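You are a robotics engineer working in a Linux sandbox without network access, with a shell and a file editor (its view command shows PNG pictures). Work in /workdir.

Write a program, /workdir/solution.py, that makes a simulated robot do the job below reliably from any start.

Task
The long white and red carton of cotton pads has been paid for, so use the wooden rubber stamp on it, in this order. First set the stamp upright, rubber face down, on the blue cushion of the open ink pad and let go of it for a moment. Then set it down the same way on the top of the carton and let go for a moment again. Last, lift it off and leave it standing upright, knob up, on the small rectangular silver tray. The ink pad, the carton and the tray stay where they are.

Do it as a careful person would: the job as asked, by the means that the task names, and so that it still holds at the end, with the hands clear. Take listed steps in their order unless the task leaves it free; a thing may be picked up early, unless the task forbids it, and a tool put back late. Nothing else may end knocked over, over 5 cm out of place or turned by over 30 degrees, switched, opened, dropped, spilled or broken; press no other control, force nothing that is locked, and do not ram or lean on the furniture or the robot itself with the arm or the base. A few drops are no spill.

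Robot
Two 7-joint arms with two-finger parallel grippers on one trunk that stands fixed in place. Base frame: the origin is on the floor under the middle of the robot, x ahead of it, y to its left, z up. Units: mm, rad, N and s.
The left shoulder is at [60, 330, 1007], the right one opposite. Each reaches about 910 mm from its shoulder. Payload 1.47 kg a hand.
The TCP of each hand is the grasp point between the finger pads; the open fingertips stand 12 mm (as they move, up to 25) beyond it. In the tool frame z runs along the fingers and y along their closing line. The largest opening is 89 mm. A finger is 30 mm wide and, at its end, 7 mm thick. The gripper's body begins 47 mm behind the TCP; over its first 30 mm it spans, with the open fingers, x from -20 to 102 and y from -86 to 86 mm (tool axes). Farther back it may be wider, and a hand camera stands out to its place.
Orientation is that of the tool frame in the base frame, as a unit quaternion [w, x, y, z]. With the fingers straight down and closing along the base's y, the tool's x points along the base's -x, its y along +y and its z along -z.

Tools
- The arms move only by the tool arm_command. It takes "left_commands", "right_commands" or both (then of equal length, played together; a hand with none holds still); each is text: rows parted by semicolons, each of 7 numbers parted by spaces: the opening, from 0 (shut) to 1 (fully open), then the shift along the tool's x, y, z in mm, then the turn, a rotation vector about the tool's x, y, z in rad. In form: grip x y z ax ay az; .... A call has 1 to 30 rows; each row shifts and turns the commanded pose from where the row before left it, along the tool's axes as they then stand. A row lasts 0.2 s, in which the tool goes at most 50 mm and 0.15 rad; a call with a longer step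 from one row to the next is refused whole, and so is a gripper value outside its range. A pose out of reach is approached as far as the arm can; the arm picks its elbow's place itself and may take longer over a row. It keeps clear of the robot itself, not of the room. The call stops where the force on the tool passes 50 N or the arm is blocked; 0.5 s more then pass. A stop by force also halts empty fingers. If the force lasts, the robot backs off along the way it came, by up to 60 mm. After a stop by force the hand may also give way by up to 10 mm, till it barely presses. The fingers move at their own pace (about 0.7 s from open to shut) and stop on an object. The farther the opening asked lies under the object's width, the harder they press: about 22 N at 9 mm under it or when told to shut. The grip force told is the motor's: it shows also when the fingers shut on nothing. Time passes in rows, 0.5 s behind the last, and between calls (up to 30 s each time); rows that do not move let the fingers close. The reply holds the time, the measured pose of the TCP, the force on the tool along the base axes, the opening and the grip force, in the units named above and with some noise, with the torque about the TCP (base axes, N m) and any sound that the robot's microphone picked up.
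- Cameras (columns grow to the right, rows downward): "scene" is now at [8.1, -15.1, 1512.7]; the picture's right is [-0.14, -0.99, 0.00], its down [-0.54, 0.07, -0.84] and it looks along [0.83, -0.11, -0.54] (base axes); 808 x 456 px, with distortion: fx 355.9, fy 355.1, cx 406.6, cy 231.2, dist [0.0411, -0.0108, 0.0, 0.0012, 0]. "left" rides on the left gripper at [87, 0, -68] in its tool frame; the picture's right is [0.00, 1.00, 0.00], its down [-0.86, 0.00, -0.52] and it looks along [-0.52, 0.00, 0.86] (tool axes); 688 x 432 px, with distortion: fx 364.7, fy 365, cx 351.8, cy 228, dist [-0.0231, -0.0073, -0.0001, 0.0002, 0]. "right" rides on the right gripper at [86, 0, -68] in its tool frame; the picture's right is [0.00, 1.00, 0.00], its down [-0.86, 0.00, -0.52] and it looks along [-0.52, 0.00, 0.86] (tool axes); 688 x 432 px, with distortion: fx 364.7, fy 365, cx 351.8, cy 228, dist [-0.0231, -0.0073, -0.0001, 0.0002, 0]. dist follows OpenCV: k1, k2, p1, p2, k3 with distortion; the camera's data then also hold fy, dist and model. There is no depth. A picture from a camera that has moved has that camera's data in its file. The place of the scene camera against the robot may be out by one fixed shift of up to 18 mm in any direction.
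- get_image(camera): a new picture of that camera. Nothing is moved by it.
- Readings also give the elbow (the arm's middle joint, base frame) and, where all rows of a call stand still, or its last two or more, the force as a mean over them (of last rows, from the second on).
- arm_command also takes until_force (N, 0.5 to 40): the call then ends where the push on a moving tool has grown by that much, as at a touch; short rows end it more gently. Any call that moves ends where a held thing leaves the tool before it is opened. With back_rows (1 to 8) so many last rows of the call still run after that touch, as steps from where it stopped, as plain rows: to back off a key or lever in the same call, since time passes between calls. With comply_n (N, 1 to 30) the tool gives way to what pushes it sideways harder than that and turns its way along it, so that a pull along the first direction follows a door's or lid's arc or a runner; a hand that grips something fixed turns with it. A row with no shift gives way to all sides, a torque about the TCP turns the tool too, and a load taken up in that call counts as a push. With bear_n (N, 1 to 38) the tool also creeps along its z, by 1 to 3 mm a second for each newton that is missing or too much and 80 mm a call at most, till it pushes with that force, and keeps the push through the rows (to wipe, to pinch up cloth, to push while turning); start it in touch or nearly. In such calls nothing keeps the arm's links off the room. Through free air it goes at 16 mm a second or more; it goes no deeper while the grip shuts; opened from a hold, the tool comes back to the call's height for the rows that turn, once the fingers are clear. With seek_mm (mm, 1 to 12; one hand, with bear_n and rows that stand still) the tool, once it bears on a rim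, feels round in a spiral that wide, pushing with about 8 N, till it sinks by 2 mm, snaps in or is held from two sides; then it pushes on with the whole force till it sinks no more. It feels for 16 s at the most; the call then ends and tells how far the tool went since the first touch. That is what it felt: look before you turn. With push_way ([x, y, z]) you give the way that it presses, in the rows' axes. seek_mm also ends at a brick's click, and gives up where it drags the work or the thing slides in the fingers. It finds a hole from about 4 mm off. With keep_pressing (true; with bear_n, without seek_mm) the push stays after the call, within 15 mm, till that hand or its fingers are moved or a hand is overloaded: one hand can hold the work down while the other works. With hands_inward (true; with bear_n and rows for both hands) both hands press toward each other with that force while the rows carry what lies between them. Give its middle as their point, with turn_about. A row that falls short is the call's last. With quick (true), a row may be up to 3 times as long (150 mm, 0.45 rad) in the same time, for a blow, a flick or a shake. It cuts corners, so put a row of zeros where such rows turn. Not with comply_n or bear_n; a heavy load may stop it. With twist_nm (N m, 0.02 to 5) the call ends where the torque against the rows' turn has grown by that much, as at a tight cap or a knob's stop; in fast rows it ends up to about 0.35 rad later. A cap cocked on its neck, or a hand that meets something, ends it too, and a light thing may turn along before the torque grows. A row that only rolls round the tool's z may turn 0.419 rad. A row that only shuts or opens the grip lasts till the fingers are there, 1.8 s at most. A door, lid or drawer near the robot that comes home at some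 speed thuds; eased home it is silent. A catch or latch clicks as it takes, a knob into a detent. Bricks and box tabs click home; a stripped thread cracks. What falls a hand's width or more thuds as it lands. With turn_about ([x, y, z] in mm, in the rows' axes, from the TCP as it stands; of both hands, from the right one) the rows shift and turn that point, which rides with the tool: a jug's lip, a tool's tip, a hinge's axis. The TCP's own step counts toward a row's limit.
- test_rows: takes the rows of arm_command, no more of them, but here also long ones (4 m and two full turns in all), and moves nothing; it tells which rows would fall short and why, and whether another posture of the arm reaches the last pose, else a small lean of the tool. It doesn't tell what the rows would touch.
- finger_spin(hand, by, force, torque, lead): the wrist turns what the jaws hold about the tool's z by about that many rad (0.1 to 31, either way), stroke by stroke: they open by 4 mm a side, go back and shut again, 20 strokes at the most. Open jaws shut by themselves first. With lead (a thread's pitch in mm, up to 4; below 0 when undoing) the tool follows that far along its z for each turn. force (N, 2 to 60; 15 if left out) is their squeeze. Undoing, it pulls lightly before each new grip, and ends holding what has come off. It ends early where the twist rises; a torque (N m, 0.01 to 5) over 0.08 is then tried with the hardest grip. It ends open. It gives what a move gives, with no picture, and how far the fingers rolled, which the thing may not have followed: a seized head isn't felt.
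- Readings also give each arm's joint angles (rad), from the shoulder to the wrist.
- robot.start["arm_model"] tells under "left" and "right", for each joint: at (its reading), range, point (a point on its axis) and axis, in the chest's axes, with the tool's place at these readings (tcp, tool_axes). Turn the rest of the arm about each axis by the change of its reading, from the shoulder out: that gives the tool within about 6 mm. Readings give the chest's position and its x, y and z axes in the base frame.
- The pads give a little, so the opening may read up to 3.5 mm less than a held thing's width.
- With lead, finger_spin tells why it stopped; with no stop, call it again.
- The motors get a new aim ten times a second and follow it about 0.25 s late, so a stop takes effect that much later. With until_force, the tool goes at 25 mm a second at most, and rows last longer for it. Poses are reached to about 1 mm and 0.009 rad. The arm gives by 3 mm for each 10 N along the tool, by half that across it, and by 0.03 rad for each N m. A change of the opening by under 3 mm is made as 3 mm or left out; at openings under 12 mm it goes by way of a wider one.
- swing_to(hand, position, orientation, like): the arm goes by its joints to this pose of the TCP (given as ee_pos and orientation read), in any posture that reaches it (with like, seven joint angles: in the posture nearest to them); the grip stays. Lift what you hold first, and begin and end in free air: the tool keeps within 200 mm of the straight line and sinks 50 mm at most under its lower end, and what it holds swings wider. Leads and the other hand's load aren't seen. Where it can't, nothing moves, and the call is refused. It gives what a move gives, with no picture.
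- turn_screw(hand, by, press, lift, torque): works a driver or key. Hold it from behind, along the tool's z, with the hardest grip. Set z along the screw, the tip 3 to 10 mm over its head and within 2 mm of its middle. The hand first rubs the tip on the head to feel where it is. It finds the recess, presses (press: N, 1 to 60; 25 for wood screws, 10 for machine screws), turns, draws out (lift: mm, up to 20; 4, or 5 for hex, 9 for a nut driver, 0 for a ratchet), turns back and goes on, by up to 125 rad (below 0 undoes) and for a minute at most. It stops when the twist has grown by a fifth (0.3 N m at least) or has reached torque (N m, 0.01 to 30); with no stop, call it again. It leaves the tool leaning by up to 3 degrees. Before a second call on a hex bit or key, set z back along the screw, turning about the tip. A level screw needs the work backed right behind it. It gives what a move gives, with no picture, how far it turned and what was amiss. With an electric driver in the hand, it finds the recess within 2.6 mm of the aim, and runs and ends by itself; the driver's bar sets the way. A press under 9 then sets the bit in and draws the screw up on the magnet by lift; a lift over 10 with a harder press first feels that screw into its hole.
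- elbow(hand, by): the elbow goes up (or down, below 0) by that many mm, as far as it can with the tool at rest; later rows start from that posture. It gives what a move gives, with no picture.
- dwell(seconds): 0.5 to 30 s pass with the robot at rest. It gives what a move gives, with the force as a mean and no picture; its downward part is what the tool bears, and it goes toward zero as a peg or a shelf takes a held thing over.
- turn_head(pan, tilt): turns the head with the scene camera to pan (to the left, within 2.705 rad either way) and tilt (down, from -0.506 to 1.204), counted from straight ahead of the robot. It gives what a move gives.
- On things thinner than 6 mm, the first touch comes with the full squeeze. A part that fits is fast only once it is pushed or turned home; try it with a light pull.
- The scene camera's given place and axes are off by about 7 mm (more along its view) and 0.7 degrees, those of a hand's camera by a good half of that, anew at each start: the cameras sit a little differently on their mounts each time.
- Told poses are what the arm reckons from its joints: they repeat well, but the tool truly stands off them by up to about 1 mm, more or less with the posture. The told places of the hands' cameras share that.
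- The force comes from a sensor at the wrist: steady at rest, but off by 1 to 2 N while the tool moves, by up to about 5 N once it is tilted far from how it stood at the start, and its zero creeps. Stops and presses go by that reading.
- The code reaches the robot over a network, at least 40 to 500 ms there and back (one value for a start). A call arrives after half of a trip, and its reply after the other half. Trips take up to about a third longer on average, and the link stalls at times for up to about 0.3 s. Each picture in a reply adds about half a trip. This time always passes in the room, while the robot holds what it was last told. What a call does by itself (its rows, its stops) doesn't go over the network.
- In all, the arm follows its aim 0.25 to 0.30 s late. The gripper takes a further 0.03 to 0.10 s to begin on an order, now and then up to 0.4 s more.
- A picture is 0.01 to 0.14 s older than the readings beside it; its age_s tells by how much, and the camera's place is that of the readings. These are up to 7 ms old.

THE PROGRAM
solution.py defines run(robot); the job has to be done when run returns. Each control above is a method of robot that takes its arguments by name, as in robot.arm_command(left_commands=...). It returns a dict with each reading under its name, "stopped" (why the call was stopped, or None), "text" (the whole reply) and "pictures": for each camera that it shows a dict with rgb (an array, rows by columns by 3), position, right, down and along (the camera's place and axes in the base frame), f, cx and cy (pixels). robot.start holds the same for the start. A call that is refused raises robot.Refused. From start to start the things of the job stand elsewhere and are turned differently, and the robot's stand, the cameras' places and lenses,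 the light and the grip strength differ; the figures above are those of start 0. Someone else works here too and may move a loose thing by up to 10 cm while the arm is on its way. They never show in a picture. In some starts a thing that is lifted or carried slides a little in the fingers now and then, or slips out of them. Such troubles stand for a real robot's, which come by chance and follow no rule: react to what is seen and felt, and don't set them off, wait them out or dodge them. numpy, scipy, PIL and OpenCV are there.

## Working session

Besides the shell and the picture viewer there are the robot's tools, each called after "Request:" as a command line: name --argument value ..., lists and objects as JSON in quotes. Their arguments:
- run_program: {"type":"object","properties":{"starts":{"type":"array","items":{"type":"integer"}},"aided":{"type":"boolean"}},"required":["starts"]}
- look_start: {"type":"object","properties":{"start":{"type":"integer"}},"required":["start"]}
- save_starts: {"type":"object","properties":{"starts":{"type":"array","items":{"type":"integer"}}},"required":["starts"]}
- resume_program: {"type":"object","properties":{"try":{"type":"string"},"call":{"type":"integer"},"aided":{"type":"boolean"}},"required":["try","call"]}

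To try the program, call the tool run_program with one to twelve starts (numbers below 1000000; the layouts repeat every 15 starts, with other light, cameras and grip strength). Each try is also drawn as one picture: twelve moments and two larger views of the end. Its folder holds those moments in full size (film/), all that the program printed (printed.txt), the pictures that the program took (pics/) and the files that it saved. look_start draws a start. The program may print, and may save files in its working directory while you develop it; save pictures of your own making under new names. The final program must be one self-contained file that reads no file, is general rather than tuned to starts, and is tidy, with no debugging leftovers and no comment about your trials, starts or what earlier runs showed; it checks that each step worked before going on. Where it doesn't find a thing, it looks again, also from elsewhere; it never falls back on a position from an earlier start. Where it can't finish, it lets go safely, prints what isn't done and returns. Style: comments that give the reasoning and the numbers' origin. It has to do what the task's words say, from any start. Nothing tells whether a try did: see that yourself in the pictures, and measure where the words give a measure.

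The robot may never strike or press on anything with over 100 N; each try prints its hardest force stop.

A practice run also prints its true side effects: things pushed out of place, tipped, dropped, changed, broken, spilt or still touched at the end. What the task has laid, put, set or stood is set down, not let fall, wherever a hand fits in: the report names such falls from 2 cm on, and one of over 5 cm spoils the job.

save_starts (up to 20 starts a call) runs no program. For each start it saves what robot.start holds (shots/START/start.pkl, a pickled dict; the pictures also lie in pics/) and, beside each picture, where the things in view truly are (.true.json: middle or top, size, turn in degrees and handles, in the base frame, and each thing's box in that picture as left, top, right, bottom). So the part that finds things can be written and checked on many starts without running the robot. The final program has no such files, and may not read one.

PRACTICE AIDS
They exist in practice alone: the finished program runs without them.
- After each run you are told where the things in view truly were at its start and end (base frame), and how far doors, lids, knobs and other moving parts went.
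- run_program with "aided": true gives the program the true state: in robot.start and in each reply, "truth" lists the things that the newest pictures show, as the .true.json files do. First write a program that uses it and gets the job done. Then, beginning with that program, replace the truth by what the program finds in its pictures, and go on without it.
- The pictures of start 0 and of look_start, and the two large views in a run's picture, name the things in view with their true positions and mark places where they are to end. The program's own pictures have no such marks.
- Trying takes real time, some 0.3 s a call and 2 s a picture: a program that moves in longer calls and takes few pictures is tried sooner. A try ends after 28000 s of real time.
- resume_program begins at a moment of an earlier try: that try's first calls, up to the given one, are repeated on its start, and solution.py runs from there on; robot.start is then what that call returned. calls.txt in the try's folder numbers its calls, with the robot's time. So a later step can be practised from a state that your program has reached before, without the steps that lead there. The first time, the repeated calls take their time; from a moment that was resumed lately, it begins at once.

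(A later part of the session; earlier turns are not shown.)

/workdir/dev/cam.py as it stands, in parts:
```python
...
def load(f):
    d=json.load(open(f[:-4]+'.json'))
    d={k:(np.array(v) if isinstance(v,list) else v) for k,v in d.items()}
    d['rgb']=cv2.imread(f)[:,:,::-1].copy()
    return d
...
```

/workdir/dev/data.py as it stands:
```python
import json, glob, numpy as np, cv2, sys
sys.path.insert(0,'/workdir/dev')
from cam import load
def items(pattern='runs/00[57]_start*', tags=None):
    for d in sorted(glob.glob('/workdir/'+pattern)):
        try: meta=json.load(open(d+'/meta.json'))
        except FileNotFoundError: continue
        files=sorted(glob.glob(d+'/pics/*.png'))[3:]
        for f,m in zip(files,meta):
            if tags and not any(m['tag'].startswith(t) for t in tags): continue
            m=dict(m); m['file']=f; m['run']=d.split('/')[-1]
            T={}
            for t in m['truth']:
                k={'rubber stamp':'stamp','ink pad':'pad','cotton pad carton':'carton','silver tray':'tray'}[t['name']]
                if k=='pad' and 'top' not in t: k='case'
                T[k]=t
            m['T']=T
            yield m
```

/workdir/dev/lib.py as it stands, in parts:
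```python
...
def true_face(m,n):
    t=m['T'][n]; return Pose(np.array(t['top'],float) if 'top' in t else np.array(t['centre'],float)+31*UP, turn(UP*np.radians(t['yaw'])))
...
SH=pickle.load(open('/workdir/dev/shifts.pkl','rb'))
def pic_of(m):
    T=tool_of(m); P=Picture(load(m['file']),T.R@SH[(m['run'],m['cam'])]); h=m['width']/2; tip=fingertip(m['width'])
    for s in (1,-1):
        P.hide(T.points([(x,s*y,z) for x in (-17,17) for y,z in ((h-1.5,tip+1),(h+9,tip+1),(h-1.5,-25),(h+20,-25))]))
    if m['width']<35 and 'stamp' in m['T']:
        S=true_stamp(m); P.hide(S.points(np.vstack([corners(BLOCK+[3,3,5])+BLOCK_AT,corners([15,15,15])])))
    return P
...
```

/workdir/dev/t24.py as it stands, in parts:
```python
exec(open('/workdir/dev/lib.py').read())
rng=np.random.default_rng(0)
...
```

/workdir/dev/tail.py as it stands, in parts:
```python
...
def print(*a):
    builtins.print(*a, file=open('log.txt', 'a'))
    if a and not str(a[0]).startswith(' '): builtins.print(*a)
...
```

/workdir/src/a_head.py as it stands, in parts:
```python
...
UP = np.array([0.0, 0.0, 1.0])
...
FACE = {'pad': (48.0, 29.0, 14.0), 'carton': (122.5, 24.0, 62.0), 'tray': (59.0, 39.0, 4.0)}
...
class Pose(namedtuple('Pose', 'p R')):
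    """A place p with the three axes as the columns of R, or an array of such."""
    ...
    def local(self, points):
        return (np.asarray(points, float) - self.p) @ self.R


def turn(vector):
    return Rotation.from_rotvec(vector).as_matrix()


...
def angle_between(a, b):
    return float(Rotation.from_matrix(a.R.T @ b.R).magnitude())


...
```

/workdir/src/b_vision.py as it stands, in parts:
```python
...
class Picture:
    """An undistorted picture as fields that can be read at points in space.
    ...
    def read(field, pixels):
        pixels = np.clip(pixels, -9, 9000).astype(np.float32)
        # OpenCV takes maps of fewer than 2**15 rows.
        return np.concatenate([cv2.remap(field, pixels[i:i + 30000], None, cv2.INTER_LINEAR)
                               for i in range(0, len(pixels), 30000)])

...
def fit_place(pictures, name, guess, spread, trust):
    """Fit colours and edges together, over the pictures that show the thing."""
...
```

```bash
cd /workdir; cut -c1-250 runs/009_start6/log.txt | sed -n '1,28p'; echo ...; cut -c1-270 runs/009_start6/log.txt | sed -n '/stands on the carton/,$p' | grep -v "pic " | head -90
```

```text
     3.5 l swing1  p=[539.9, 380.0, 1149.6] h-0 t31 F=[-1.0, 0.4, 0.5] w=88.8 g=0.0 q=[-0.07, -0.38, -0.04, 2.1, 0.06, 0.89, -0.15] 
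   pic 3 stand_on [('rubber', [618.0, -351.0, 839.0], 43.0, 0), ('ink pa', [577.0, -17.0, 814.0], -65.0, None), ('cotton', [615.0, -565.0, 831.0], 70.0, 0), ('silver', [618.0, 283.0, 804.0], -99.0, None)]
     7.4 r swing1  p=[540.0, -380.1, 1150.4] h0 t31 F=[-0.7, 0.7, -0.7] w=88.8 g=0.2 q=[-0.12, -0.38, -0.0, 2.1, 0.09, 0.88, -0.17] 
   pic 4 stand_on [('rubber', [618.0, -351.0, 839.0], 43.0, 0), ('ink pa', [577.0, -17.0, 814.0], -65.0, None), ('cotton', [615.0, -565.0, 831.0], 70.0, 0), ('silver', [618.0, 283.0, 804.0], -99.0, None)]
     9.9 l swing1  p=[660.3, 170.6, 1149.3] h0 t31 F=[-1.2, 0.5, 0.8] w=88.8 g=0.0 q=[0.18, 0.11, 0.14, 1.59, -0.22, 0.94, 0.4] 
   pic 5 stand_on [('rubber', [618.0, -351.0, 839.0], 43.0, 0), ('ink pa', [577.0, -17.0, 814.0], -65.0, None), ('cotton', [615.0, -565.0, 831.0], 70.0, 0), ('silver', [618.0, 283.0, 804.0], -99.0, None)]
    12.5 r swing1  p=[659.8, -171.1, 1149.9] h-0 t31 F=[-1.0, 0.7, -0.2] w=88.8 g=0.1 q=[0.16, 0.11, 0.16, 1.6, -0.22, 0.93, 0.4] 
   pic 6 stand_on [('rubber', [618.0, -351.0, 839.0], 43.0, 0), ('ink pa', [577.0, -17.0, 814.0], -65.0, None), ('cotton', [615.0, -565.0, 831.0], 70.0, 0), ('silver', [618.0, 283.0, 804.0], -99.0, None)]
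     mount_shift [0.6, -1.1, -0.6] 0.3s
     mount_shift [-2.8, 2.2, 3.2] 0.3s
     table_height 804.8965674707997 1.3s
     find_place ('pad', 4, ([580.1, -17.1, 815.1], 'yaw', 115.7, 'lean', 0.0), 0.95) 2.1s
     find_place ('carton', 4, ([622.1, -565.5, 863.6], 'yaw', 69.9, 'lean', 0.0), 0.89) 1.5s
     find_place ('tray', 4, ([619.4, 283.0, 801.9], 'yaw', 81.2, 'lean', 0.0), 0.98) 2.2s
     find_stamp (4, ([624.1, -350.5, 863.0], 'yaw', 43.7, 'lean', 0.0), 0.36) 3.9s
     table_front (544.0854510492771, np.float64(800.2375323743207)) 0.0s
    27.1 l swing1  p=[449.9, 421.3, 1150.1] h0 t15 F=[-0.2, 0.2, 0.1] w=88.8 g=0.0 q=[-0.23, -0.44, -0.03, 2.02, 0.05, 1.31, -0.26] 
  TAKE right cost 0.7 tilt 15/15 roll -18/10 goal ([580.1, -17.1, 877.1], 'yaw', 104.3, 'lean', 0.0)
    29.5 r swing1  p=[588.2, -336.2, 1019.8] h-20 t15 F=[-0.6, 0.3, 0.1] w=88.8 g=0.0 q=[0.01, -0.01, 0.02, 1.98, -0.12, 0.94, 0.42] 
   pic 7 take [('rubber', [618.0, -351.0, 839.0], 43.0, 0), ('ink pa', [577.0, -17.0, 814.0], -65.0, None), ('cotton', [615.0, -565.0, 831.0], 70.0, 0), ('silver', [618.0, 283.0, 804.0], -99.0, None)]
     unmoved pad True 0.92 [-0.7, -3.4, 0.0]
     find_stamp (1, ([620.9, -351.2, 858.7], 'yaw', 43.5, 'lean', 0.0), 0.48) 1.4s
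     accept ([620.9, -351.2, 858.7], 'yaw', 43.5, 'lean', 0.0) 0.48 0.48
    33.6 r arm_c4  p=[603.7, -346.2, 920.6] h-20 t15 F=[-0.7, 0.4, 0.0] w=62.1 g=0.0 q=[-0.0, 0.14, 0.0, 2.09, -0.14, 0.67, 0.45] ["right joints allow a turn about the tool's z of: [2.618, -3.491]"]
   pic 8 take [('rubber', [618.0, -351.0, 839.0], 43.0, 0), ('ink pa', [577.0, -17.0, 814.0], -65.0, None), ('cotton', [615.0, -565.0, 831.0], 70.0, 0), ('silver', [618.0, 283.0, 804.0], -99.0, None)]
     accept ([620.0, -351.1, 863.3], 'yaw', 43.8, 'lean', 0.0) 0.5 0.51
    35.9 r arm_c3  p=[606.2, -346.2, 910.7] h-20 t15 F=[-0.9, 0.4, 0.1] w=48.0 g=0.0 q=[-0.01, 0.16, 0.0, 2.09, -0.14, 0.64, 0.44] ["right joints allow a turn about the tool's z of: [2.618, -3.665]"]
    39.0 r arm_c12 ['until_force'] p=[620.3, -351.3, 857.5] h-20 t15 F=[-0.4, 0.6, 0.0] w=48.0 g=0.1 q=[-0.01, 0.29, -0.01, 2.09, -0.16, 0.52, 0.46] ["right joints allow a turn about the tool's z of: [3.316, -4.014]"]
...
The stamp stands on the carton.
  TAKE right cost 2.5 tilt 52/52 roll 33/-12 goal ([619.4, 283.0, 863.9], 'yaw', 95.6, 'lean', 0.0)
   108.4 r swing1  p=[505.5, -587.4, 1047.2] h10 t52 F=[-1.6, 1.3, -1.1] w=62.1 g=0.0 q=[-0.28, -0.24, -0.4, 2.31, 1.03, 0.67, -1.59] 
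     unmoved carton True 0.79 [-2.2, 3.4, 0.0]
     find_stamp (1, ([624.4, -565.7, 923.7], 'yaw', 71.9, 'lean', 0.0), 0.55) 1.3s
     accept ([624.4, -565.7, 923.7], 'yaw', 71.9, 'lean', 0.0) 0.55 0.55
   111.6 r arm_c4  p=[571.2, -577.2, 961.7] h12 t52 F=[-1.4, 1.1, -1.2] w=62.1 g=0.0 q=[-0.2, 0.08, -0.4, 2.2, 1.4, 0.64, -1.9] ["right joints allow a turn about the tool's z of: [4.887, -1.047]"]
     accept ([623.8, -565.8, 923.3], 'yaw', 71.1, 'lean', 0.0) 0.52 0.47
   113.6 r arm_c3  p=[581.3, -573.9, 951.0] h12 t52 F=[-1.7, 1.0, -1.0] w=48.0 g=0.1 q=[-0.2, 0.12, -0.39, 2.18, 1.45, 0.63, -1.92] ["right joints allow a turn about the tool's z of: [4.887, -1.047]"]
   116.5 r arm_c11 ['until_force'] p=[623.8, -566.1, 916.7] h11 t52 F=[-1.8, 1.0, -1.0] w=48.0 g=0.0 q=[-0.18, 0.28, -0.34, 2.07, 1.59, 0.6, -1.99] ["right joints allow a turn about the tool's z of: [5.061, -1.047]"]
   117.7 r arm_c1  p=[623.6, -566.0, 916.6] h11 t52 F=[-1.9, 1.0, -1.1] w=30.7 g=27.8 q=[-0.18, 0.28, -0.34, 2.07, 1.59, 0.6, -2.0] ["right joints allow a turn about the tool's z of: [5.061, -1.047]"]
   119.0 r arm_c3  p=[623.9, -565.7, 951.4] h11 t52 F=[-1.5, 1.3, -1.9] w=30.7 g=28.2 q=[-0.16, 0.22, -0.35, 2.07, 1.47, 0.59, -1.87] ["right joints allow a turn about the tool's z of: [4.887, -1.047]"]
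   126.7 r arm_c30  p=[674.5, 63.1, 906.0] h29 t52 F=[-1.2, 1.1, -1.9] w=30.7 g=27.3 q=[0.64, 0.73, 0.09, 1.35, 2.26, -0.25, -2.21] ["right joints allow a turn about the tool's z of: [5.934, -6.109]"]
   129.7 r arm_c11  p=[673.5, 163.7, 906.5] h32 t52 F=[-1.3, 1.1, -2.2] w=30.7 g=28.2 q=[0.61, 1.25, 0.79, 0.5, 1.92, -0.72, -2.52] ['right hand out of reach, approached as far as the arm can: row 4 (row 4: the arm is stretched; short by 9.0 mm and 0.0 rad)', "right joi
The right hand did not arrive: out of reach.
   130.7 r arm_c1  p=[673.5, 163.8, 906.4] h32 t52 F=[-1.4, 1.1, -2.0] w=30.7 g=27.6 q=[0.61, 1.25, 0.79, 0.5, 1.92, -0.72, -2.52] ["right joints allow a turn about the tool's z of: [5.585, -0.698]"]
   137.9 r arm_c30  p=[632.2, -551.4, 951.7] h12 t52 F=[-1.7, 1.2, -1.7] w=30.7 g=27.1 q=[-1.64, 0.6, 1.31, 2.19, 0.38, 0.06, -1.19] ["right joints allow a turn about the tool's z of: [4.887, -3.142]"]
   139.0 r arm_c1  p=[622.6, -565.9, 951.8] h11 t52 F=[-1.6, 1.1, -1.9] w=30.7 g=27.5 q=[-1.69, 0.61, 1.33, 2.2, 0.38, 0.08, -1.2] ["right joints allow a turn about the tool's z of: [4.887, -2.967]"]
   139.9 r arm_c1 ['until_force'] p=[623.5, -565.8, 950.6] h11 t52 F=[-2.0, 1.1, -1.5] w=30.7 g=27.9 q=[-1.69, 0.61, 1.32, 2.2, 0.38, 0.07, -1.2] ["right joints allow a turn about the tool's z of: [4.887, -2.967]"]
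   145.6 r arm_c28 ['until_force'] p=[624.6, -565.4, 916.7] h11 t52 F=[-1.4, 1.3, -0.3] w=30.7 g=28.2 q=[-1.62, 0.7, 1.25, 2.21, 0.35, 0.0, -1.24] ["right joints allow a turn about the tool's z of: [4.887, -2.967]", "stopped in row 25 (right hand): the force on the tool
   147.9 r arm_c8 ['bear_n'] p=[624.9, -565.5, 916.5] h11 t52 F=[-2.2, 1.5, 2.6] w=30.7 g=27.4 q=[-1.62, 0.7, 1.25, 2.21, 0.35, 0.0, -1.24] ["right joints allow a turn about the tool's z of: [4.887, -2.967]"]
   149.6 r arm_c1  p=[624.9, -565.5, 916.7] h11 t52 F=[-1.4, 1.3, -1.1] w=62.1 g=0.1 q=[-1.62, 0.7, 1.25, 2.2, 0.35, 0.0, -1.24] ["right joints allow a turn about the tool's z of: [4.887, -2.967]"]
   151.8 r dwell1  p=[624.9, -565.5, 916.7] h11 t52 F=[-1.4, 1.3, -1.2] w=62.1 g=0.0 q=[-1.62, 0.7, 1.25, 2.2, 0.35, 0.0, -1.24] 
   153.7 r arm_c6  p=[555.3, -579.5, 1017.3] h11 t52 F=[-1.6, 1.2, -0.7] w=62.1 g=0.1 q=[-2.24, 0.55, 1.76, 2.31, 0.34, 0.28, -1.14] ["right joints allow a turn about the tool's z of: [4.712, -2.967]"]
  TAKE right cost 2.8 tilt 52/52 roll 33/-13 goal ([617.1, 268.1, 863.9], 'yaw', 95.6, 'lean', 0.0)
   157.4 r swing1  p=[507.0, -586.1, 1047.9] h10 t52 F=[-1.5, 1.4, -0.9] w=62.1 g=0.0 q=[-0.28, -0.23, -0.39, 2.31, 1.03, 0.67, -1.59] 
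     unmoved carton True 0.76 [-3.3, 0.2, 0.0]
     find_stamp (1, ([631.8, -564.6, 913.5], 'yaw', 70.4, 'lean', 0.0), 0.53) 0.9s
     accept ([631.8, -564.6, 913.5], 'yaw', 70.4, 'lean', 0.0) 0.53 0.53
   160.3 r arm_c5  p=[577.6, -573.7, 950.3] h9 t52 F=[-1.2, 1.1, -1.2] w=62.1 g=0.0 q=[-0.2, 0.1, -0.36, 2.2, 1.47, 0.58, -1.92] ["right joints allow a turn about the tool's z of: [4.887, -1.047]"]
     accept ([624.4, -565.5, 924.0], 'yaw', 70.9, 'lean', 0.0) 0.52 0.49
   161.9 r arm_c1  p=[582.0, -572.4, 951.5] h10 t52 F=[-1.6, 1.6, -0.9] w=48.0 g=0.1 q=[-0.2, 0.11, -0.36, 2.19, 1.47, 0.58, -1.91] ["right joints allow a turn about the tool's z of: [4.887, -1.047]"]
   165.0 r arm_c11 ['until_force'] p=[624.8, -565.0, 918.7] h10 t52 F=[-1.5, 1.3, -1.0] w=48.0 g=0.0 q=[-0.18, 0.28, -0.32, 2.07, 1.61, 0.57, -2.0] ["right joints allow a turn about the tool's z of: [5.061, -1.047]"]
   166.1 r arm_c1  p=[624.3, -565.5, 918.7] h10 t52 F=[-1.6, 1.5, -1.2] w=30.7 g=27.8 q=[-0.18, 0.28, -0.32, 2.07, 1.61, 0.57, -2.0] ["right joints allow a turn about the tool's z of: [5.061, -1.047]"]
   167.5 r arm_c3  p=[624.0, -566.2, 952.9] h10 t52 F=[-1.5, 1.3, -1.8] w=30.7 g=27.5 q=[-0.17, 0.21, -0.34, 2.07, 1.49, 0.56, -1.88] ["right joints allow a turn about the tool's z of: [4.887, -1.047]"]
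   174.3 r arm_c30  p=[676.9, 73.4, 907.6] h28 t52 F=[-1.1, 1.2, -2.2] w=30.7 g=28.1 q=[0.65, 0.76, 0.1, 1.3, 2.24, -0.28, -2.18] ["right joints allow a turn about the tool's z of: [5.934, -1.396]"]
   176.2 r arm_c10  p=[675.7, 162.3, 907.4] h31 t52 F=[-1.0, 1.1, -1.9] w=30.7 g=27.7 q=[0.65, 1.24, 0.61, 0.47, 2.1, -0.68, -2.54] ['right hand out of reach, approached as far as the arm can: row 4 (row 4: the arm is stretched; short by 23.0 mm and 0.017 rad)', "right 
The right hand did not arrive: out of reach.
   177.1 r arm_c1  p=[675.4, 163.0, 907.9] h31 t52 F=[-0.9, 1.0, -1.8] w=30.7 g=27.5 q=[0.65, 1.24, 0.61, 0.47, 2.09, -0.68, -2.54] ["right joints allow a turn about the tool's z of: [5.585, -0.698]"]
   184.3 r arm_c30  p=[634.2, -551.8, 952.3] h11 t52 F=[-1.4, 1.3, -1.6] w=30.7 g=27.9 q=[0.02, 0.24, -0.52, 2.06, 1.53, 0.58, -1.88] ["right joints allow a turn about the tool's z of: [4.887, -1.047]"]
   185.4 r arm_c1  p=[624.8, -565.4, 952.6] h10 t52 F=[-1.6, 1.3, -1.4] w=30.7 g=28.4 q=[0.0, 0.23, -0.53, 2.07, 1.52, 0.6, -1.88] ["right joints allow a turn about the tool's z of: [4.887, -1.047]"]
   186.3 r arm_c1 ['until_force'] p=[624.8, -565.4, 952.6] h10 t52 F=[-1.7, 1.3, -1.3] w=30.7 g=27.6 q=[0.0, 0.23, -0.53, 2.07, 1.52, 0.6, -1.88] ["right joints allow a turn about the tool's z of: [4.887, -1.047]"]
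   192.0 r arm_c28 ['until_force'] p=[623.6, -566.0, 919.1] h10 t52 F=[-1.3, 1.4, -0.4] w=30.7 g=28.4 q=[-0.02, 0.29, -0.51, 2.08, 1.64, 0.61, -2.0] ["right joints allow a turn about the tool's z of: [5.061, -1.047]", "stopped in row 25 (right hand): the force on the to
   194.3 r arm_c8 ['bear_n'] p=[623.5, -566.1, 918.8] h10 t52 F=[-1.1, 1.7, 3.1] w=30.7 g=27.7 q=[-0.02, 0.29, -0.51, 2.08, 1.65, 0.61, -2.01] ["right joints allow a turn about the tool's z of: [5.061, -1.047]"]
   196.1 r arm_c1  p=[623.5, -566.1, 919.0] h10 t52 F=[-1.5, 1.4, -1.2] w=62.1 g=0.1 q=[-0.02, 0.29, -0.51, 2.08, 1.65, 0.61, -2.0] ["right joints allow a turn about the tool's z of: [5.061, -1.047]"]
   198.3 r dwell1  p=[623.5, -566.1, 919.0] h10 t52 F=[-1.4, 1.5, -1.3] w=62.1 g=0.1 q=[-0.02, 0.29, -0.51, 2.08, 1.65, 0.61, -2.0] 
   200.0 r arm_c5  p=[552.1, -578.0, 1016.9] h10 t52 F=[-1.4, 1.4, -1.1] w=62.1 g=0.1 q=[-0.04, -0.09, -0.55, 2.24, 1.2, 0.58, -1.7] ["right joints allow a turn about the tool's z of: [4.712, -1.396]"]
  TAKE right cost 2.8 tilt 45/45 roll 33/-13 goal ([619.4, 283.0, 863.9], 'yaw', 95.6, 'lean', 0.0)
   201.7 r swing1  p=[520.2, -583.5, 1048.8] h10 t45 F=[-1.5, 1.3, -1.2] w=62.1 g=0.1 q=[-0.33, -0.18, -0.31, 2.23, 0.84, 0.69, -1.39] 
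     unmoved carton True 0.8 [-2.7, 1.4, 0.0]
     find_stamp (1, ([628.0, -565.2, 916.6], 'yaw', 70.7, 'lean', 0.0), 0.49) 0.9s
     accept ([628.0, -565.2, 916.6], 'yaw', 70.7, 'lean', 0.0) 0.49 0.49
   204.5 r arm_c4  p=[579.5, -574.2, 959.3] h10 t45 F=[-1.4, 1.3, -1.3] w=62.1 g=0.1 q=[-0.26, 0.09, -0.28, 2.17, 1.18, 0.55, -1.65] ["right joints allow a turn about the tool's z of: [4.712, -1.396]"]
     accept ([623.4, -566.2, 924.7], 'yaw', 70.0, 'lean', 0.0) 0.48 0.43
   206.3 r arm_c2  p=[584.9, -572.2, 958.2] h9 t45 F=[-1.4, 1.3, -0.7] w=48.0 g=0.1 q=[-0.25, 0.1, -0.27, 2.16, 1.18, 0.52, -1.64] ["right joints allow a turn about the tool's z of: [4.712, -1.396]"]
   209.4 r arm_c12 ['until_force'] p=[623.5, -566.3, 918.9] h9 t45 F=[-1.6, 1.1, -0.8] w=48.0 g=0.1 q=[-0.25, 0.27, -0.23, 2.05, 1.33, 0.49, -1.72] ["right joints allow a turn about the tool's z of: [4.712, -1.222]"]
   210.5 r arm_c1  p=[623.3, -566.3, 918.6] h9 t45 F=[-1.7, 1.1, -0.4] w=30.7 g=27.6 q=[-0.25, 0.27, -0.23, 2.05, 1.33, 0.49, -1.73] ["right joints allow a turn about the tool's z of: [4.712, -1.222]"]
   211.8 r arm_c3  p=[622.9, -566.7, 952.5] h9 t45 F=[-1.2, 1.1, -1.3] w=30.7 g=28.0 q=[-0.23, 0.21, -0.25, 2.05, 1.21, 0.51, -1.6] ["right joints allow a turn about the tool's z of: [4.712, -1.396]"]
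   218.7 r arm_c30  p=[676.4, 63.5, 903.8] h27 t45 F=[-0.9, 1.1, -2.0] w=30.7 g=28.0 q=[1.01, 0.68, -0.43, 1.69, 0.86, 0.08, -0.54] ["right joints allow a turn about the tool's z of: [3.84, -4.014]"]
   221.7 r arm_c11  p=[623.0, 283.3, 896.1] h34 t45 F=[-1.2, 1.2, -2.0] w=30.7 g=27.4 q=[1.24, 1.11, -0.68, 1.07, 0.67, 0.37, -0.01] ["right joints allow a turn about the tool's z of: [3.142, -3.84]"]
     unmoved tray True 0.78 [0.5, 2.3, 0.0]
   223.2 r arm_c2 ['until_force'] p=[618.8, 283.1, 891.4] h35 t45 F=[-0.5, 1.3, -2.0] w=30.7 g=27.6 q=[1.25, 1.11, -0.67, 1.1, 0.67, 0.35, -0.01] ["right joints allow a turn about the tool's z of: [3.142, -3.84]"]
   228.6 r arm_c28 ['until_force'] p=[619.4, 283.5, 860.8] h34 t45 F=[-0.6, 1.4, -0.8] w=30.7 g=28.1 q=[1.25, 1.17, -0.66, 1.09, 0.73, 0.3, -0.04] ["right joints allow a turn about the tool's z of: [3.316, -3.84]", "stopped in row 24 (right hand): the force on the tool 
   230.9 r arm_c8 ['bear_n'] p=[619.6, 283.7, 860.7] h34 t45 F=[-1.4, 0.3, 2.8] w=30.7 g=27.7 q=[1.25, 1.17, -0.66, 1.09, 0.73, 0.3, -0.04] ["right joints allow a turn about the tool's z of: [3.316, -3.84]"]
   232.6 r arm_c1  p=[619.5, 283.7, 860.7] h34 t45 F=[-0.8, 0.9, -1.4] w=62.1 g=0.0 q=[1.25, 1.17, -0.66, 1.09, 0.73, 0.3, -0.04] ["right joints allow a turn about the tool's z of: [3.316, -3.84]"]
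   234.8 r dwell1  p=[619.5, 283.7, 860.7] h34 t45 F=[-0.9, 0.8, -1.6] w=62.1 g=0.0 q=[1.25, 1.17, -0.66, 1.09, 0.73, 0.3, -0.04] 
   236.4 r arm_c4  p=[578.3, 254.6, 906.5] h34 t45 F=[-1.0, 1.2, -1.2] w=62.1 g=0.2 q=[1.4, 0.92, -0.68, 1.43, 0.73, 0.22, -0.12] ["right joints allow a turn about the tool's z of: [3.316, -4.014]"]
   238.8 r arm_c7  p=[532.1, 222.6, 1019.4] h35 t46 F=[-0.6, 1.0, -1.6] w=62.1 g=0.1 q=[1.67, 0.64, -0.93, 1.65, 0.6, 0.34, -0.05] ["right joints allow a turn about the tool's z of: [3.316, -3.84]"]
     unmoved tray True 0.77 [1.7, 4.1, 0.0]
     find_stamp (2, ([619.5, 283.7, 865.1], 'yaw', 95.3, 'lean', 0.0), 0.57) 1.7s
     accept ([619.5, 283.7, 865.1], 'yaw', 95.3, 'lean', 0.0) 0.57 0.51
The stamp stands on the tray.
   243.9 r swing1  p=[449.6, -420.2, 1150.3] h0 t15 F=[-0.6, 0.2, 0.1] w=62.1 g=0.0 q=[-0.23, -0.44, -0.03, 2.02, 0.06, 1.32, -0.27] 
```

View /workdir/runs/009_start6/film.png

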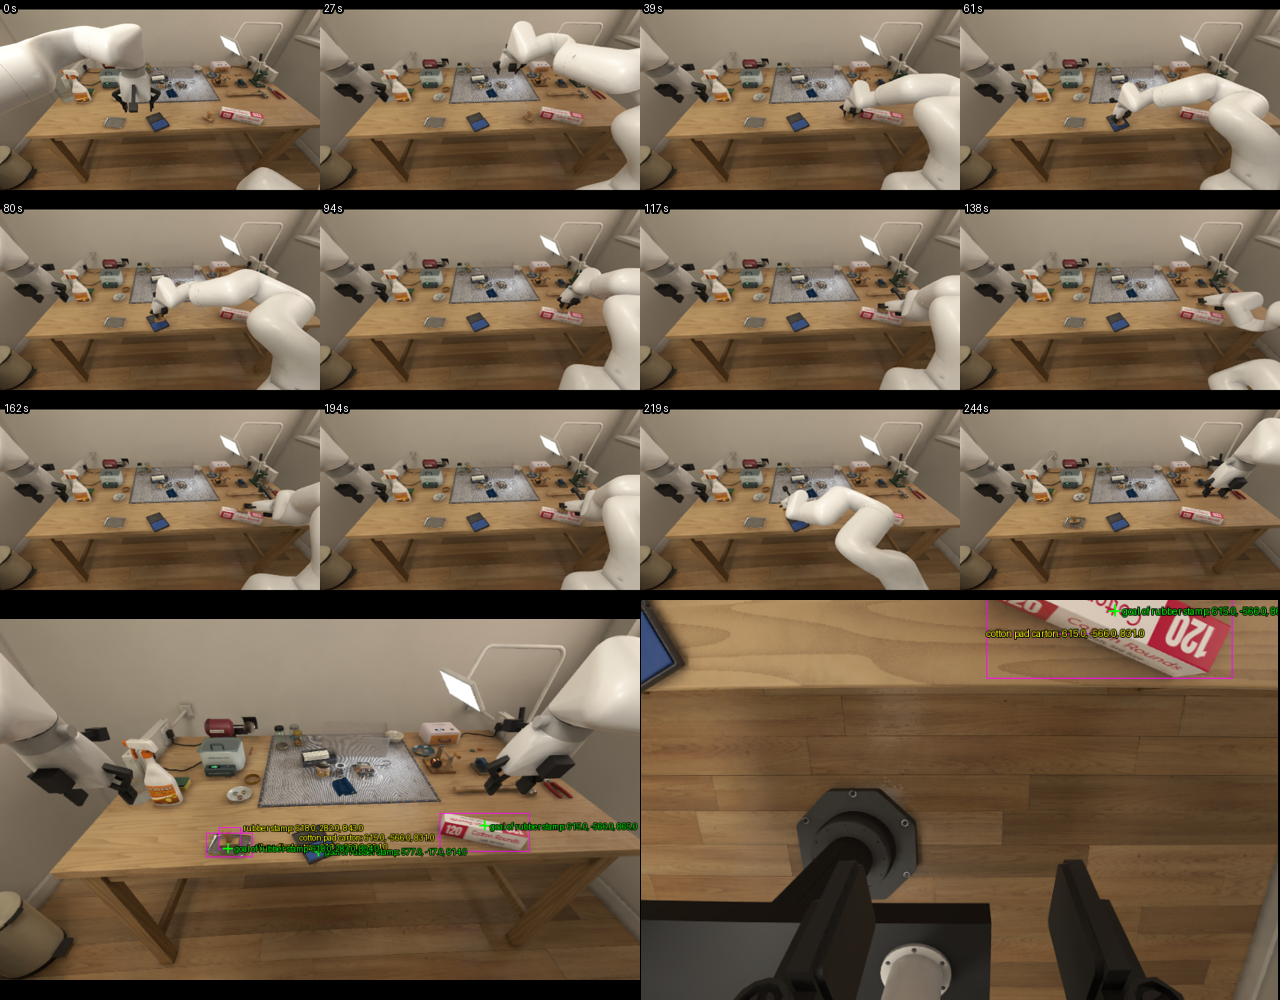

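```bash
cd /workdir; python3 - <<'E'
l=open('dev/lib.py').read()
l=l.replace("P=Picture(load(m['file']),T.R@SH[(m['run'],m['cam'])])","P=Picture(load(m['file']),T.R@(np.array(m['mount']) if 'mount' in m else SH[(m['run'],m['cam'])]))")
open('dev/lib.py','w').write(l)
E
cat > dev/t25.py <<'E'
exec(open('/workdir/dev/lib.py').read())
rng=np.random.default_rng(0)
R={n:[] for n in FACE}
ms=list(items(tags=['over']))
for m in items('runs/009*',tags=['deliver']):
    p=np.array(m['pos']); n=min((k for k in FACE if k in m['T']),key=lambda k:np.linalg.norm(true_face(m,k).p-p)); m['tag']='over '+n; ms.append(m)
for m in ms:
    n=m['tag'].split()[1]
    if n not in m['T']: continue
    P=pic_of(m); F=true_face(m,n)
    for rep in range(3):
        a=rng.random()*6.3; G=Pose(F.p+7*np.array([np.cos(a),np.sin(a),0])+UP*rng.normal()*2,turn(UP*rng.normal()*.02)@F.R)
        Q,ra=fit_place([P],n,G,[4,4,0,0,0,.025],0.8); e=F.local(Q.p); R[n].append([e[0],e[1],np.degrees(angle_between(F,Q)),ra])
np.set_printoptions(precision=2,suppress=True,linewidth=150)
for n in R:
    A=np.abs(np.array(R[n])); print(n,len(A),'median',np.median(A,0),'90%',np.percentile(A,90,axis=0),'max',A.max(0),'low ratings',np.sort(A[:,3])[:5])
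E
python3 dev/t25.py; cut -c1-200 runs/009_start9/log.txt | grep -E "TAKE|accept|unmoved|find_|pic" | sed -n '5,60p' | cut -c1-150
```

```text
pad 51 median [0.71 0.64 0.28 0.95] 90% [1.83 1.24 0.74 1.02] max [3.33 2.44 1.03 1.04] low ratings [0.84 0.86 0.88 0.88 0.88]
carton 42 median [0.9  0.56 0.37 0.98] 90% [1.89 1.77 0.89 1.05] max [3.82 2.34 1.18 1.09] low ratings [0.51 0.56 0.59 0.85 0.85]
tray 36 median [0.84 0.56 0.35 0.92] 90% [2.1  3.03 0.77 0.99] max [5.9  4.6  2.17 1.01] low ratings [0.81 0.82 0.82 0.83 0.83]
     find_place ('pad', 4, ([516.3, -112.7, 810.0], 'yaw', 98.2, 'lean', 0.0), 1.06) 2.0s
     find_place ('carton', 4, ([679.8, -461.7, 861.0], 'yaw', -108.4, 'lean', 0.0), 1.0) 1.8s
     find_place ('tray', 4, ([629.2, 392.5, 806.3], 'yaw', 76.4, 'lean', 0.0), 1.0) 1.9s
     find_stamp (4, ([696.5, -170.4, 856.0], 'yaw', 70.7, 'lean', 0.0), 0.39) 4.1s
  TAKE right cost 0.6 tilt 15/15 roll -4/12 goal ([516.3, -112.7, 872.0], 'yaw', 98.2, 'lean', 0.0)
   pic 7 take [('rubber', [697.0, -170.0, 839.0], -108.0, 0), ('ink pa', [518.0, -113.0, 814.0], -81.0, None), ('cotton', [682.0, -460.0, 831.0], -108
     unmoved pad True 1.04 [-2.9, 0.0, 0.0]
     find_stamp (1, ([695.7, -170.8, 855.0], 'yaw', 71.7, 'lean', 0.0), 0.37) 1.4s
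     accept ([695.7, -170.8, 855.0], 'yaw', 71.7, 'lean', 0.0) 0.37 0.37
   pic 8 take [('rubber', [697.0, -170.0, 839.0], -108.0, 0), ('ink pa', [518.0, -113.0, 814.0], -81.0, None), ('cotton', [682.0, -460.0, 831.0], -108
     accept ([695.6, -170.4, 860.2], 'yaw', 71.8, 'lean', 0.0) 0.43 0.44
   pic 9 deliver [('rubber', [518.0, -114.0, 875.0], -80.0, 3), ('ink pa', [518.0, -113.0, 814.0], -81.0, None), ('cotton', [682.0, -460.0, 831.0], -1
     unmoved pad True 0.89 [0.9, 0.2, 0.0]
   pic 10 check_standing [('rubber', [520.0, -115.0, 853.0], -80.0, 0), ('ink pa', [518.0, -113.0, 814.0], -81.0, None), ('cotton', [682.0, -460.0, 83
   pic 11 check_standing [('rubber', [520.0, -115.0, 853.0], -80.0, 0), ('ink pa', [518.0, -113.0, 814.0], -81.0, None), ('cotton', [682.0, -460.0, 83
     unmoved pad True 0.77 [1.1, -0.6, 0.0]
     find_stamp (2, ([518.7, -115.5, 873.5], 'yaw', 100.7, 'lean', 0.0), 0.5) 2.3s
     accept ([518.7, -115.5, 873.5], 'yaw', 100.7, 'lean', 0.0) 0.5 0.43
  TAKE right cost 0.5 tilt 15/15 roll -5/3 goal ([679.8, -461.7, 923.0], 'yaw', 71.6, 'lean', 0.0)
   pic 12 take [('rubber', [520.0, -115.0, 853.0], -80.0, 0), ('ink pa', [518.0, -113.0, 814.0], -81.0, None), ('cotton', [682.0, -460.0, 831.0], -108
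     unmoved pad True 0.83 [-1.2, -1.0, 0.0]
     find_stamp (1, ([518.8, -115.5, 867.4], 'yaw', 100.5, 'lean', 0.0), 0.48) 1.1s
     accept ([518.8, -115.5, 867.4], 'yaw', 100.5, 'lean', 0.0) 0.48 0.48
   pic 13 take [('rubber', [520.0, -115.0, 853.0], -80.0, 0), ('ink pa', [518.0, -113.0, 814.0], -81.0, None), ('cotton', [682.0, -460.0, 831.0], -108
     accept ([518.7, -115.3, 873.7], 'yaw', 99.7, 'lean', 0.0) 0.54 0.55
   pic 14 deliver [('rubber', [679.0, -463.0, 934.0], -108.0, 0), ('ink pa', [518.0, -113.0, 814.0], -81.0, None), ('cotton', [682.0, -460.0, 831.0], 
     unmoved carton True 1.01 [1.0, 1.3, 0.0]
   pic 15 check_standing [('rubber', [681.0, -463.0, 901.0], -108.0, 0), ('ink pa', [518.0, -113.0, 814.0], -81.0, None), ('cotton', [682.0, -460.0, 8
   pic 16 check_standing [('rubber', [681.0, -463.0, 901.0], -108.0, 0), ('ink pa', [518.0, -113.0, 814.0], -81.0, None), ('cotton', [682.0, -460.0, 8
     unmoved pad False 0.75 [-0.9, 2.1, 0.0]
     find_place ('pad', 2, ([515.2, -110.5, 809.6], 'yaw', 98.1, 'lean', 0.0), 0.74) 0.2s
     unmoved carton True 0.88 [0.9, 0.9, 0.0]
     find_stamp (2, ([678.8, -462.5, 918.5], 'yaw', 72.1, 'lean', 0.0), 0.45) 2.1s
     accept ([678.8, -462.5, 918.5], 'yaw', 72.1, 'lean', 0.0) 0.45 0.36
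  TAKE right cost 9.3 tilt 88/88 roll 12/36 goal ([624.1, 61.3, 956.7], 'yaw', 142.1, 'lean', 0.0)
   pic 17 take [('rubber', [681.0, -463.0, 901.0], -108.0, 0), ('ink pa', [518.0, -113.0, 814.0], -81.0, None), ('cotton', [682.0, -460.0, 831.0], -10
     unmoved carton False 0.68 [1.9, 4.4, 0.0]
     find_place ('carton', 1, ([779.7, -393.6, 861.1], 'yaw', -5.5, 'lean', 0.0), 0.48) 0.2s
     find_stamp (1, ([686.9, -461.8, 917.0], 'yaw', 71.1, 'lean', 0.0), 0.7) 0.8s
     accept ([686.9, -461.8, 917.0], 'yaw', 71.1, 'lean', 0.0) 0.7 0.7
   pic 18 take [('rubber', [681.0, -463.0, 901.0], -108.0, 0), ('ink pa', [518.0, -113.0, 814.0], -81.0, None), ('cotton', [682.0, -460.0, 831.0], -10
     accept ([680.8, -461.9, 922.9], 'yaw', 72.3, 'lean', 0.0) 0.66 0.56
  TAKE left cost 2.2 tilt 38/38 roll -35/34 goal ([629.2, 392.5, 868.3], 'yaw', -117.9, 'lean', 0.0)
   pic 19 take [('rubber', [626.0, 61.0, 937.0], -38.0, 2), ('ink pa', [518.0, -113.0, 814.0], -81.0, None), ('cotton', [682.0, -460.0, 831.0], -108.0
     unmoved pad False 0.35 [3.6, 0.0, 0.0]
     find_place ('pad', 1, ([519.5, -108.0, 813.1], 'yaw', 97.1, 'lean', 0.0), 0.35) 0.1s
     find_stamp (1, ([628.1, 61.0, 956.9], 'yaw', 142.9, 'lean', 0.0), 0.4) 0.8s
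     accept ([628.1, 61.0, 956.9], 'yaw', 142.9, 'lean', 0.0) 0.4 0.4
   pic 20 take [('rubber', [626.0, 61.0, 937.0], -38.0, 2), ('ink pa', [518.0, -113.0, 814.0], -81.0, None), ('cotton', [682.0, -460.0, 831.0], -108.0
     accept ([628.0, 60.9, 957.9], 'yaw', 142.6, 'lean', 0.0) 0.39 0.34
   pic 21 deliver [('rubber', [630.0, 392.0, 885.0], 61.0, 2), ('ink pa', [518.0, -113.0, 814.0], -81.0, None), ('cotton', [682.0, -460.0, 831.0], -10
     unmoved tray True 0.98 [-2.1, -2.2, 0.0]
   pic 22 check_standing [('rubber', [631.0, 391.0, 843.0], 61.0, 0), ('ink pa', [518.0, -113.0, 814.0], -81.0, None), ('cotton', [682.0, -460.0, 831.
   pic 23 check_standing [('rubber', [631.0, 391.0, 843.0], 61.0, 0), ('ink pa', [518.0, -113.0, 814.0], -81.0, None), ('cotton', [682.0, -460.0, 831.
     unmoved tray True 0.81 [-0.9, -1.9, 0.0]
     find_stamp (2, ([631.0, 392.1, 863.0], 'yaw', 61.5, 'lean', 0.0), 0.54) 1.7s
```

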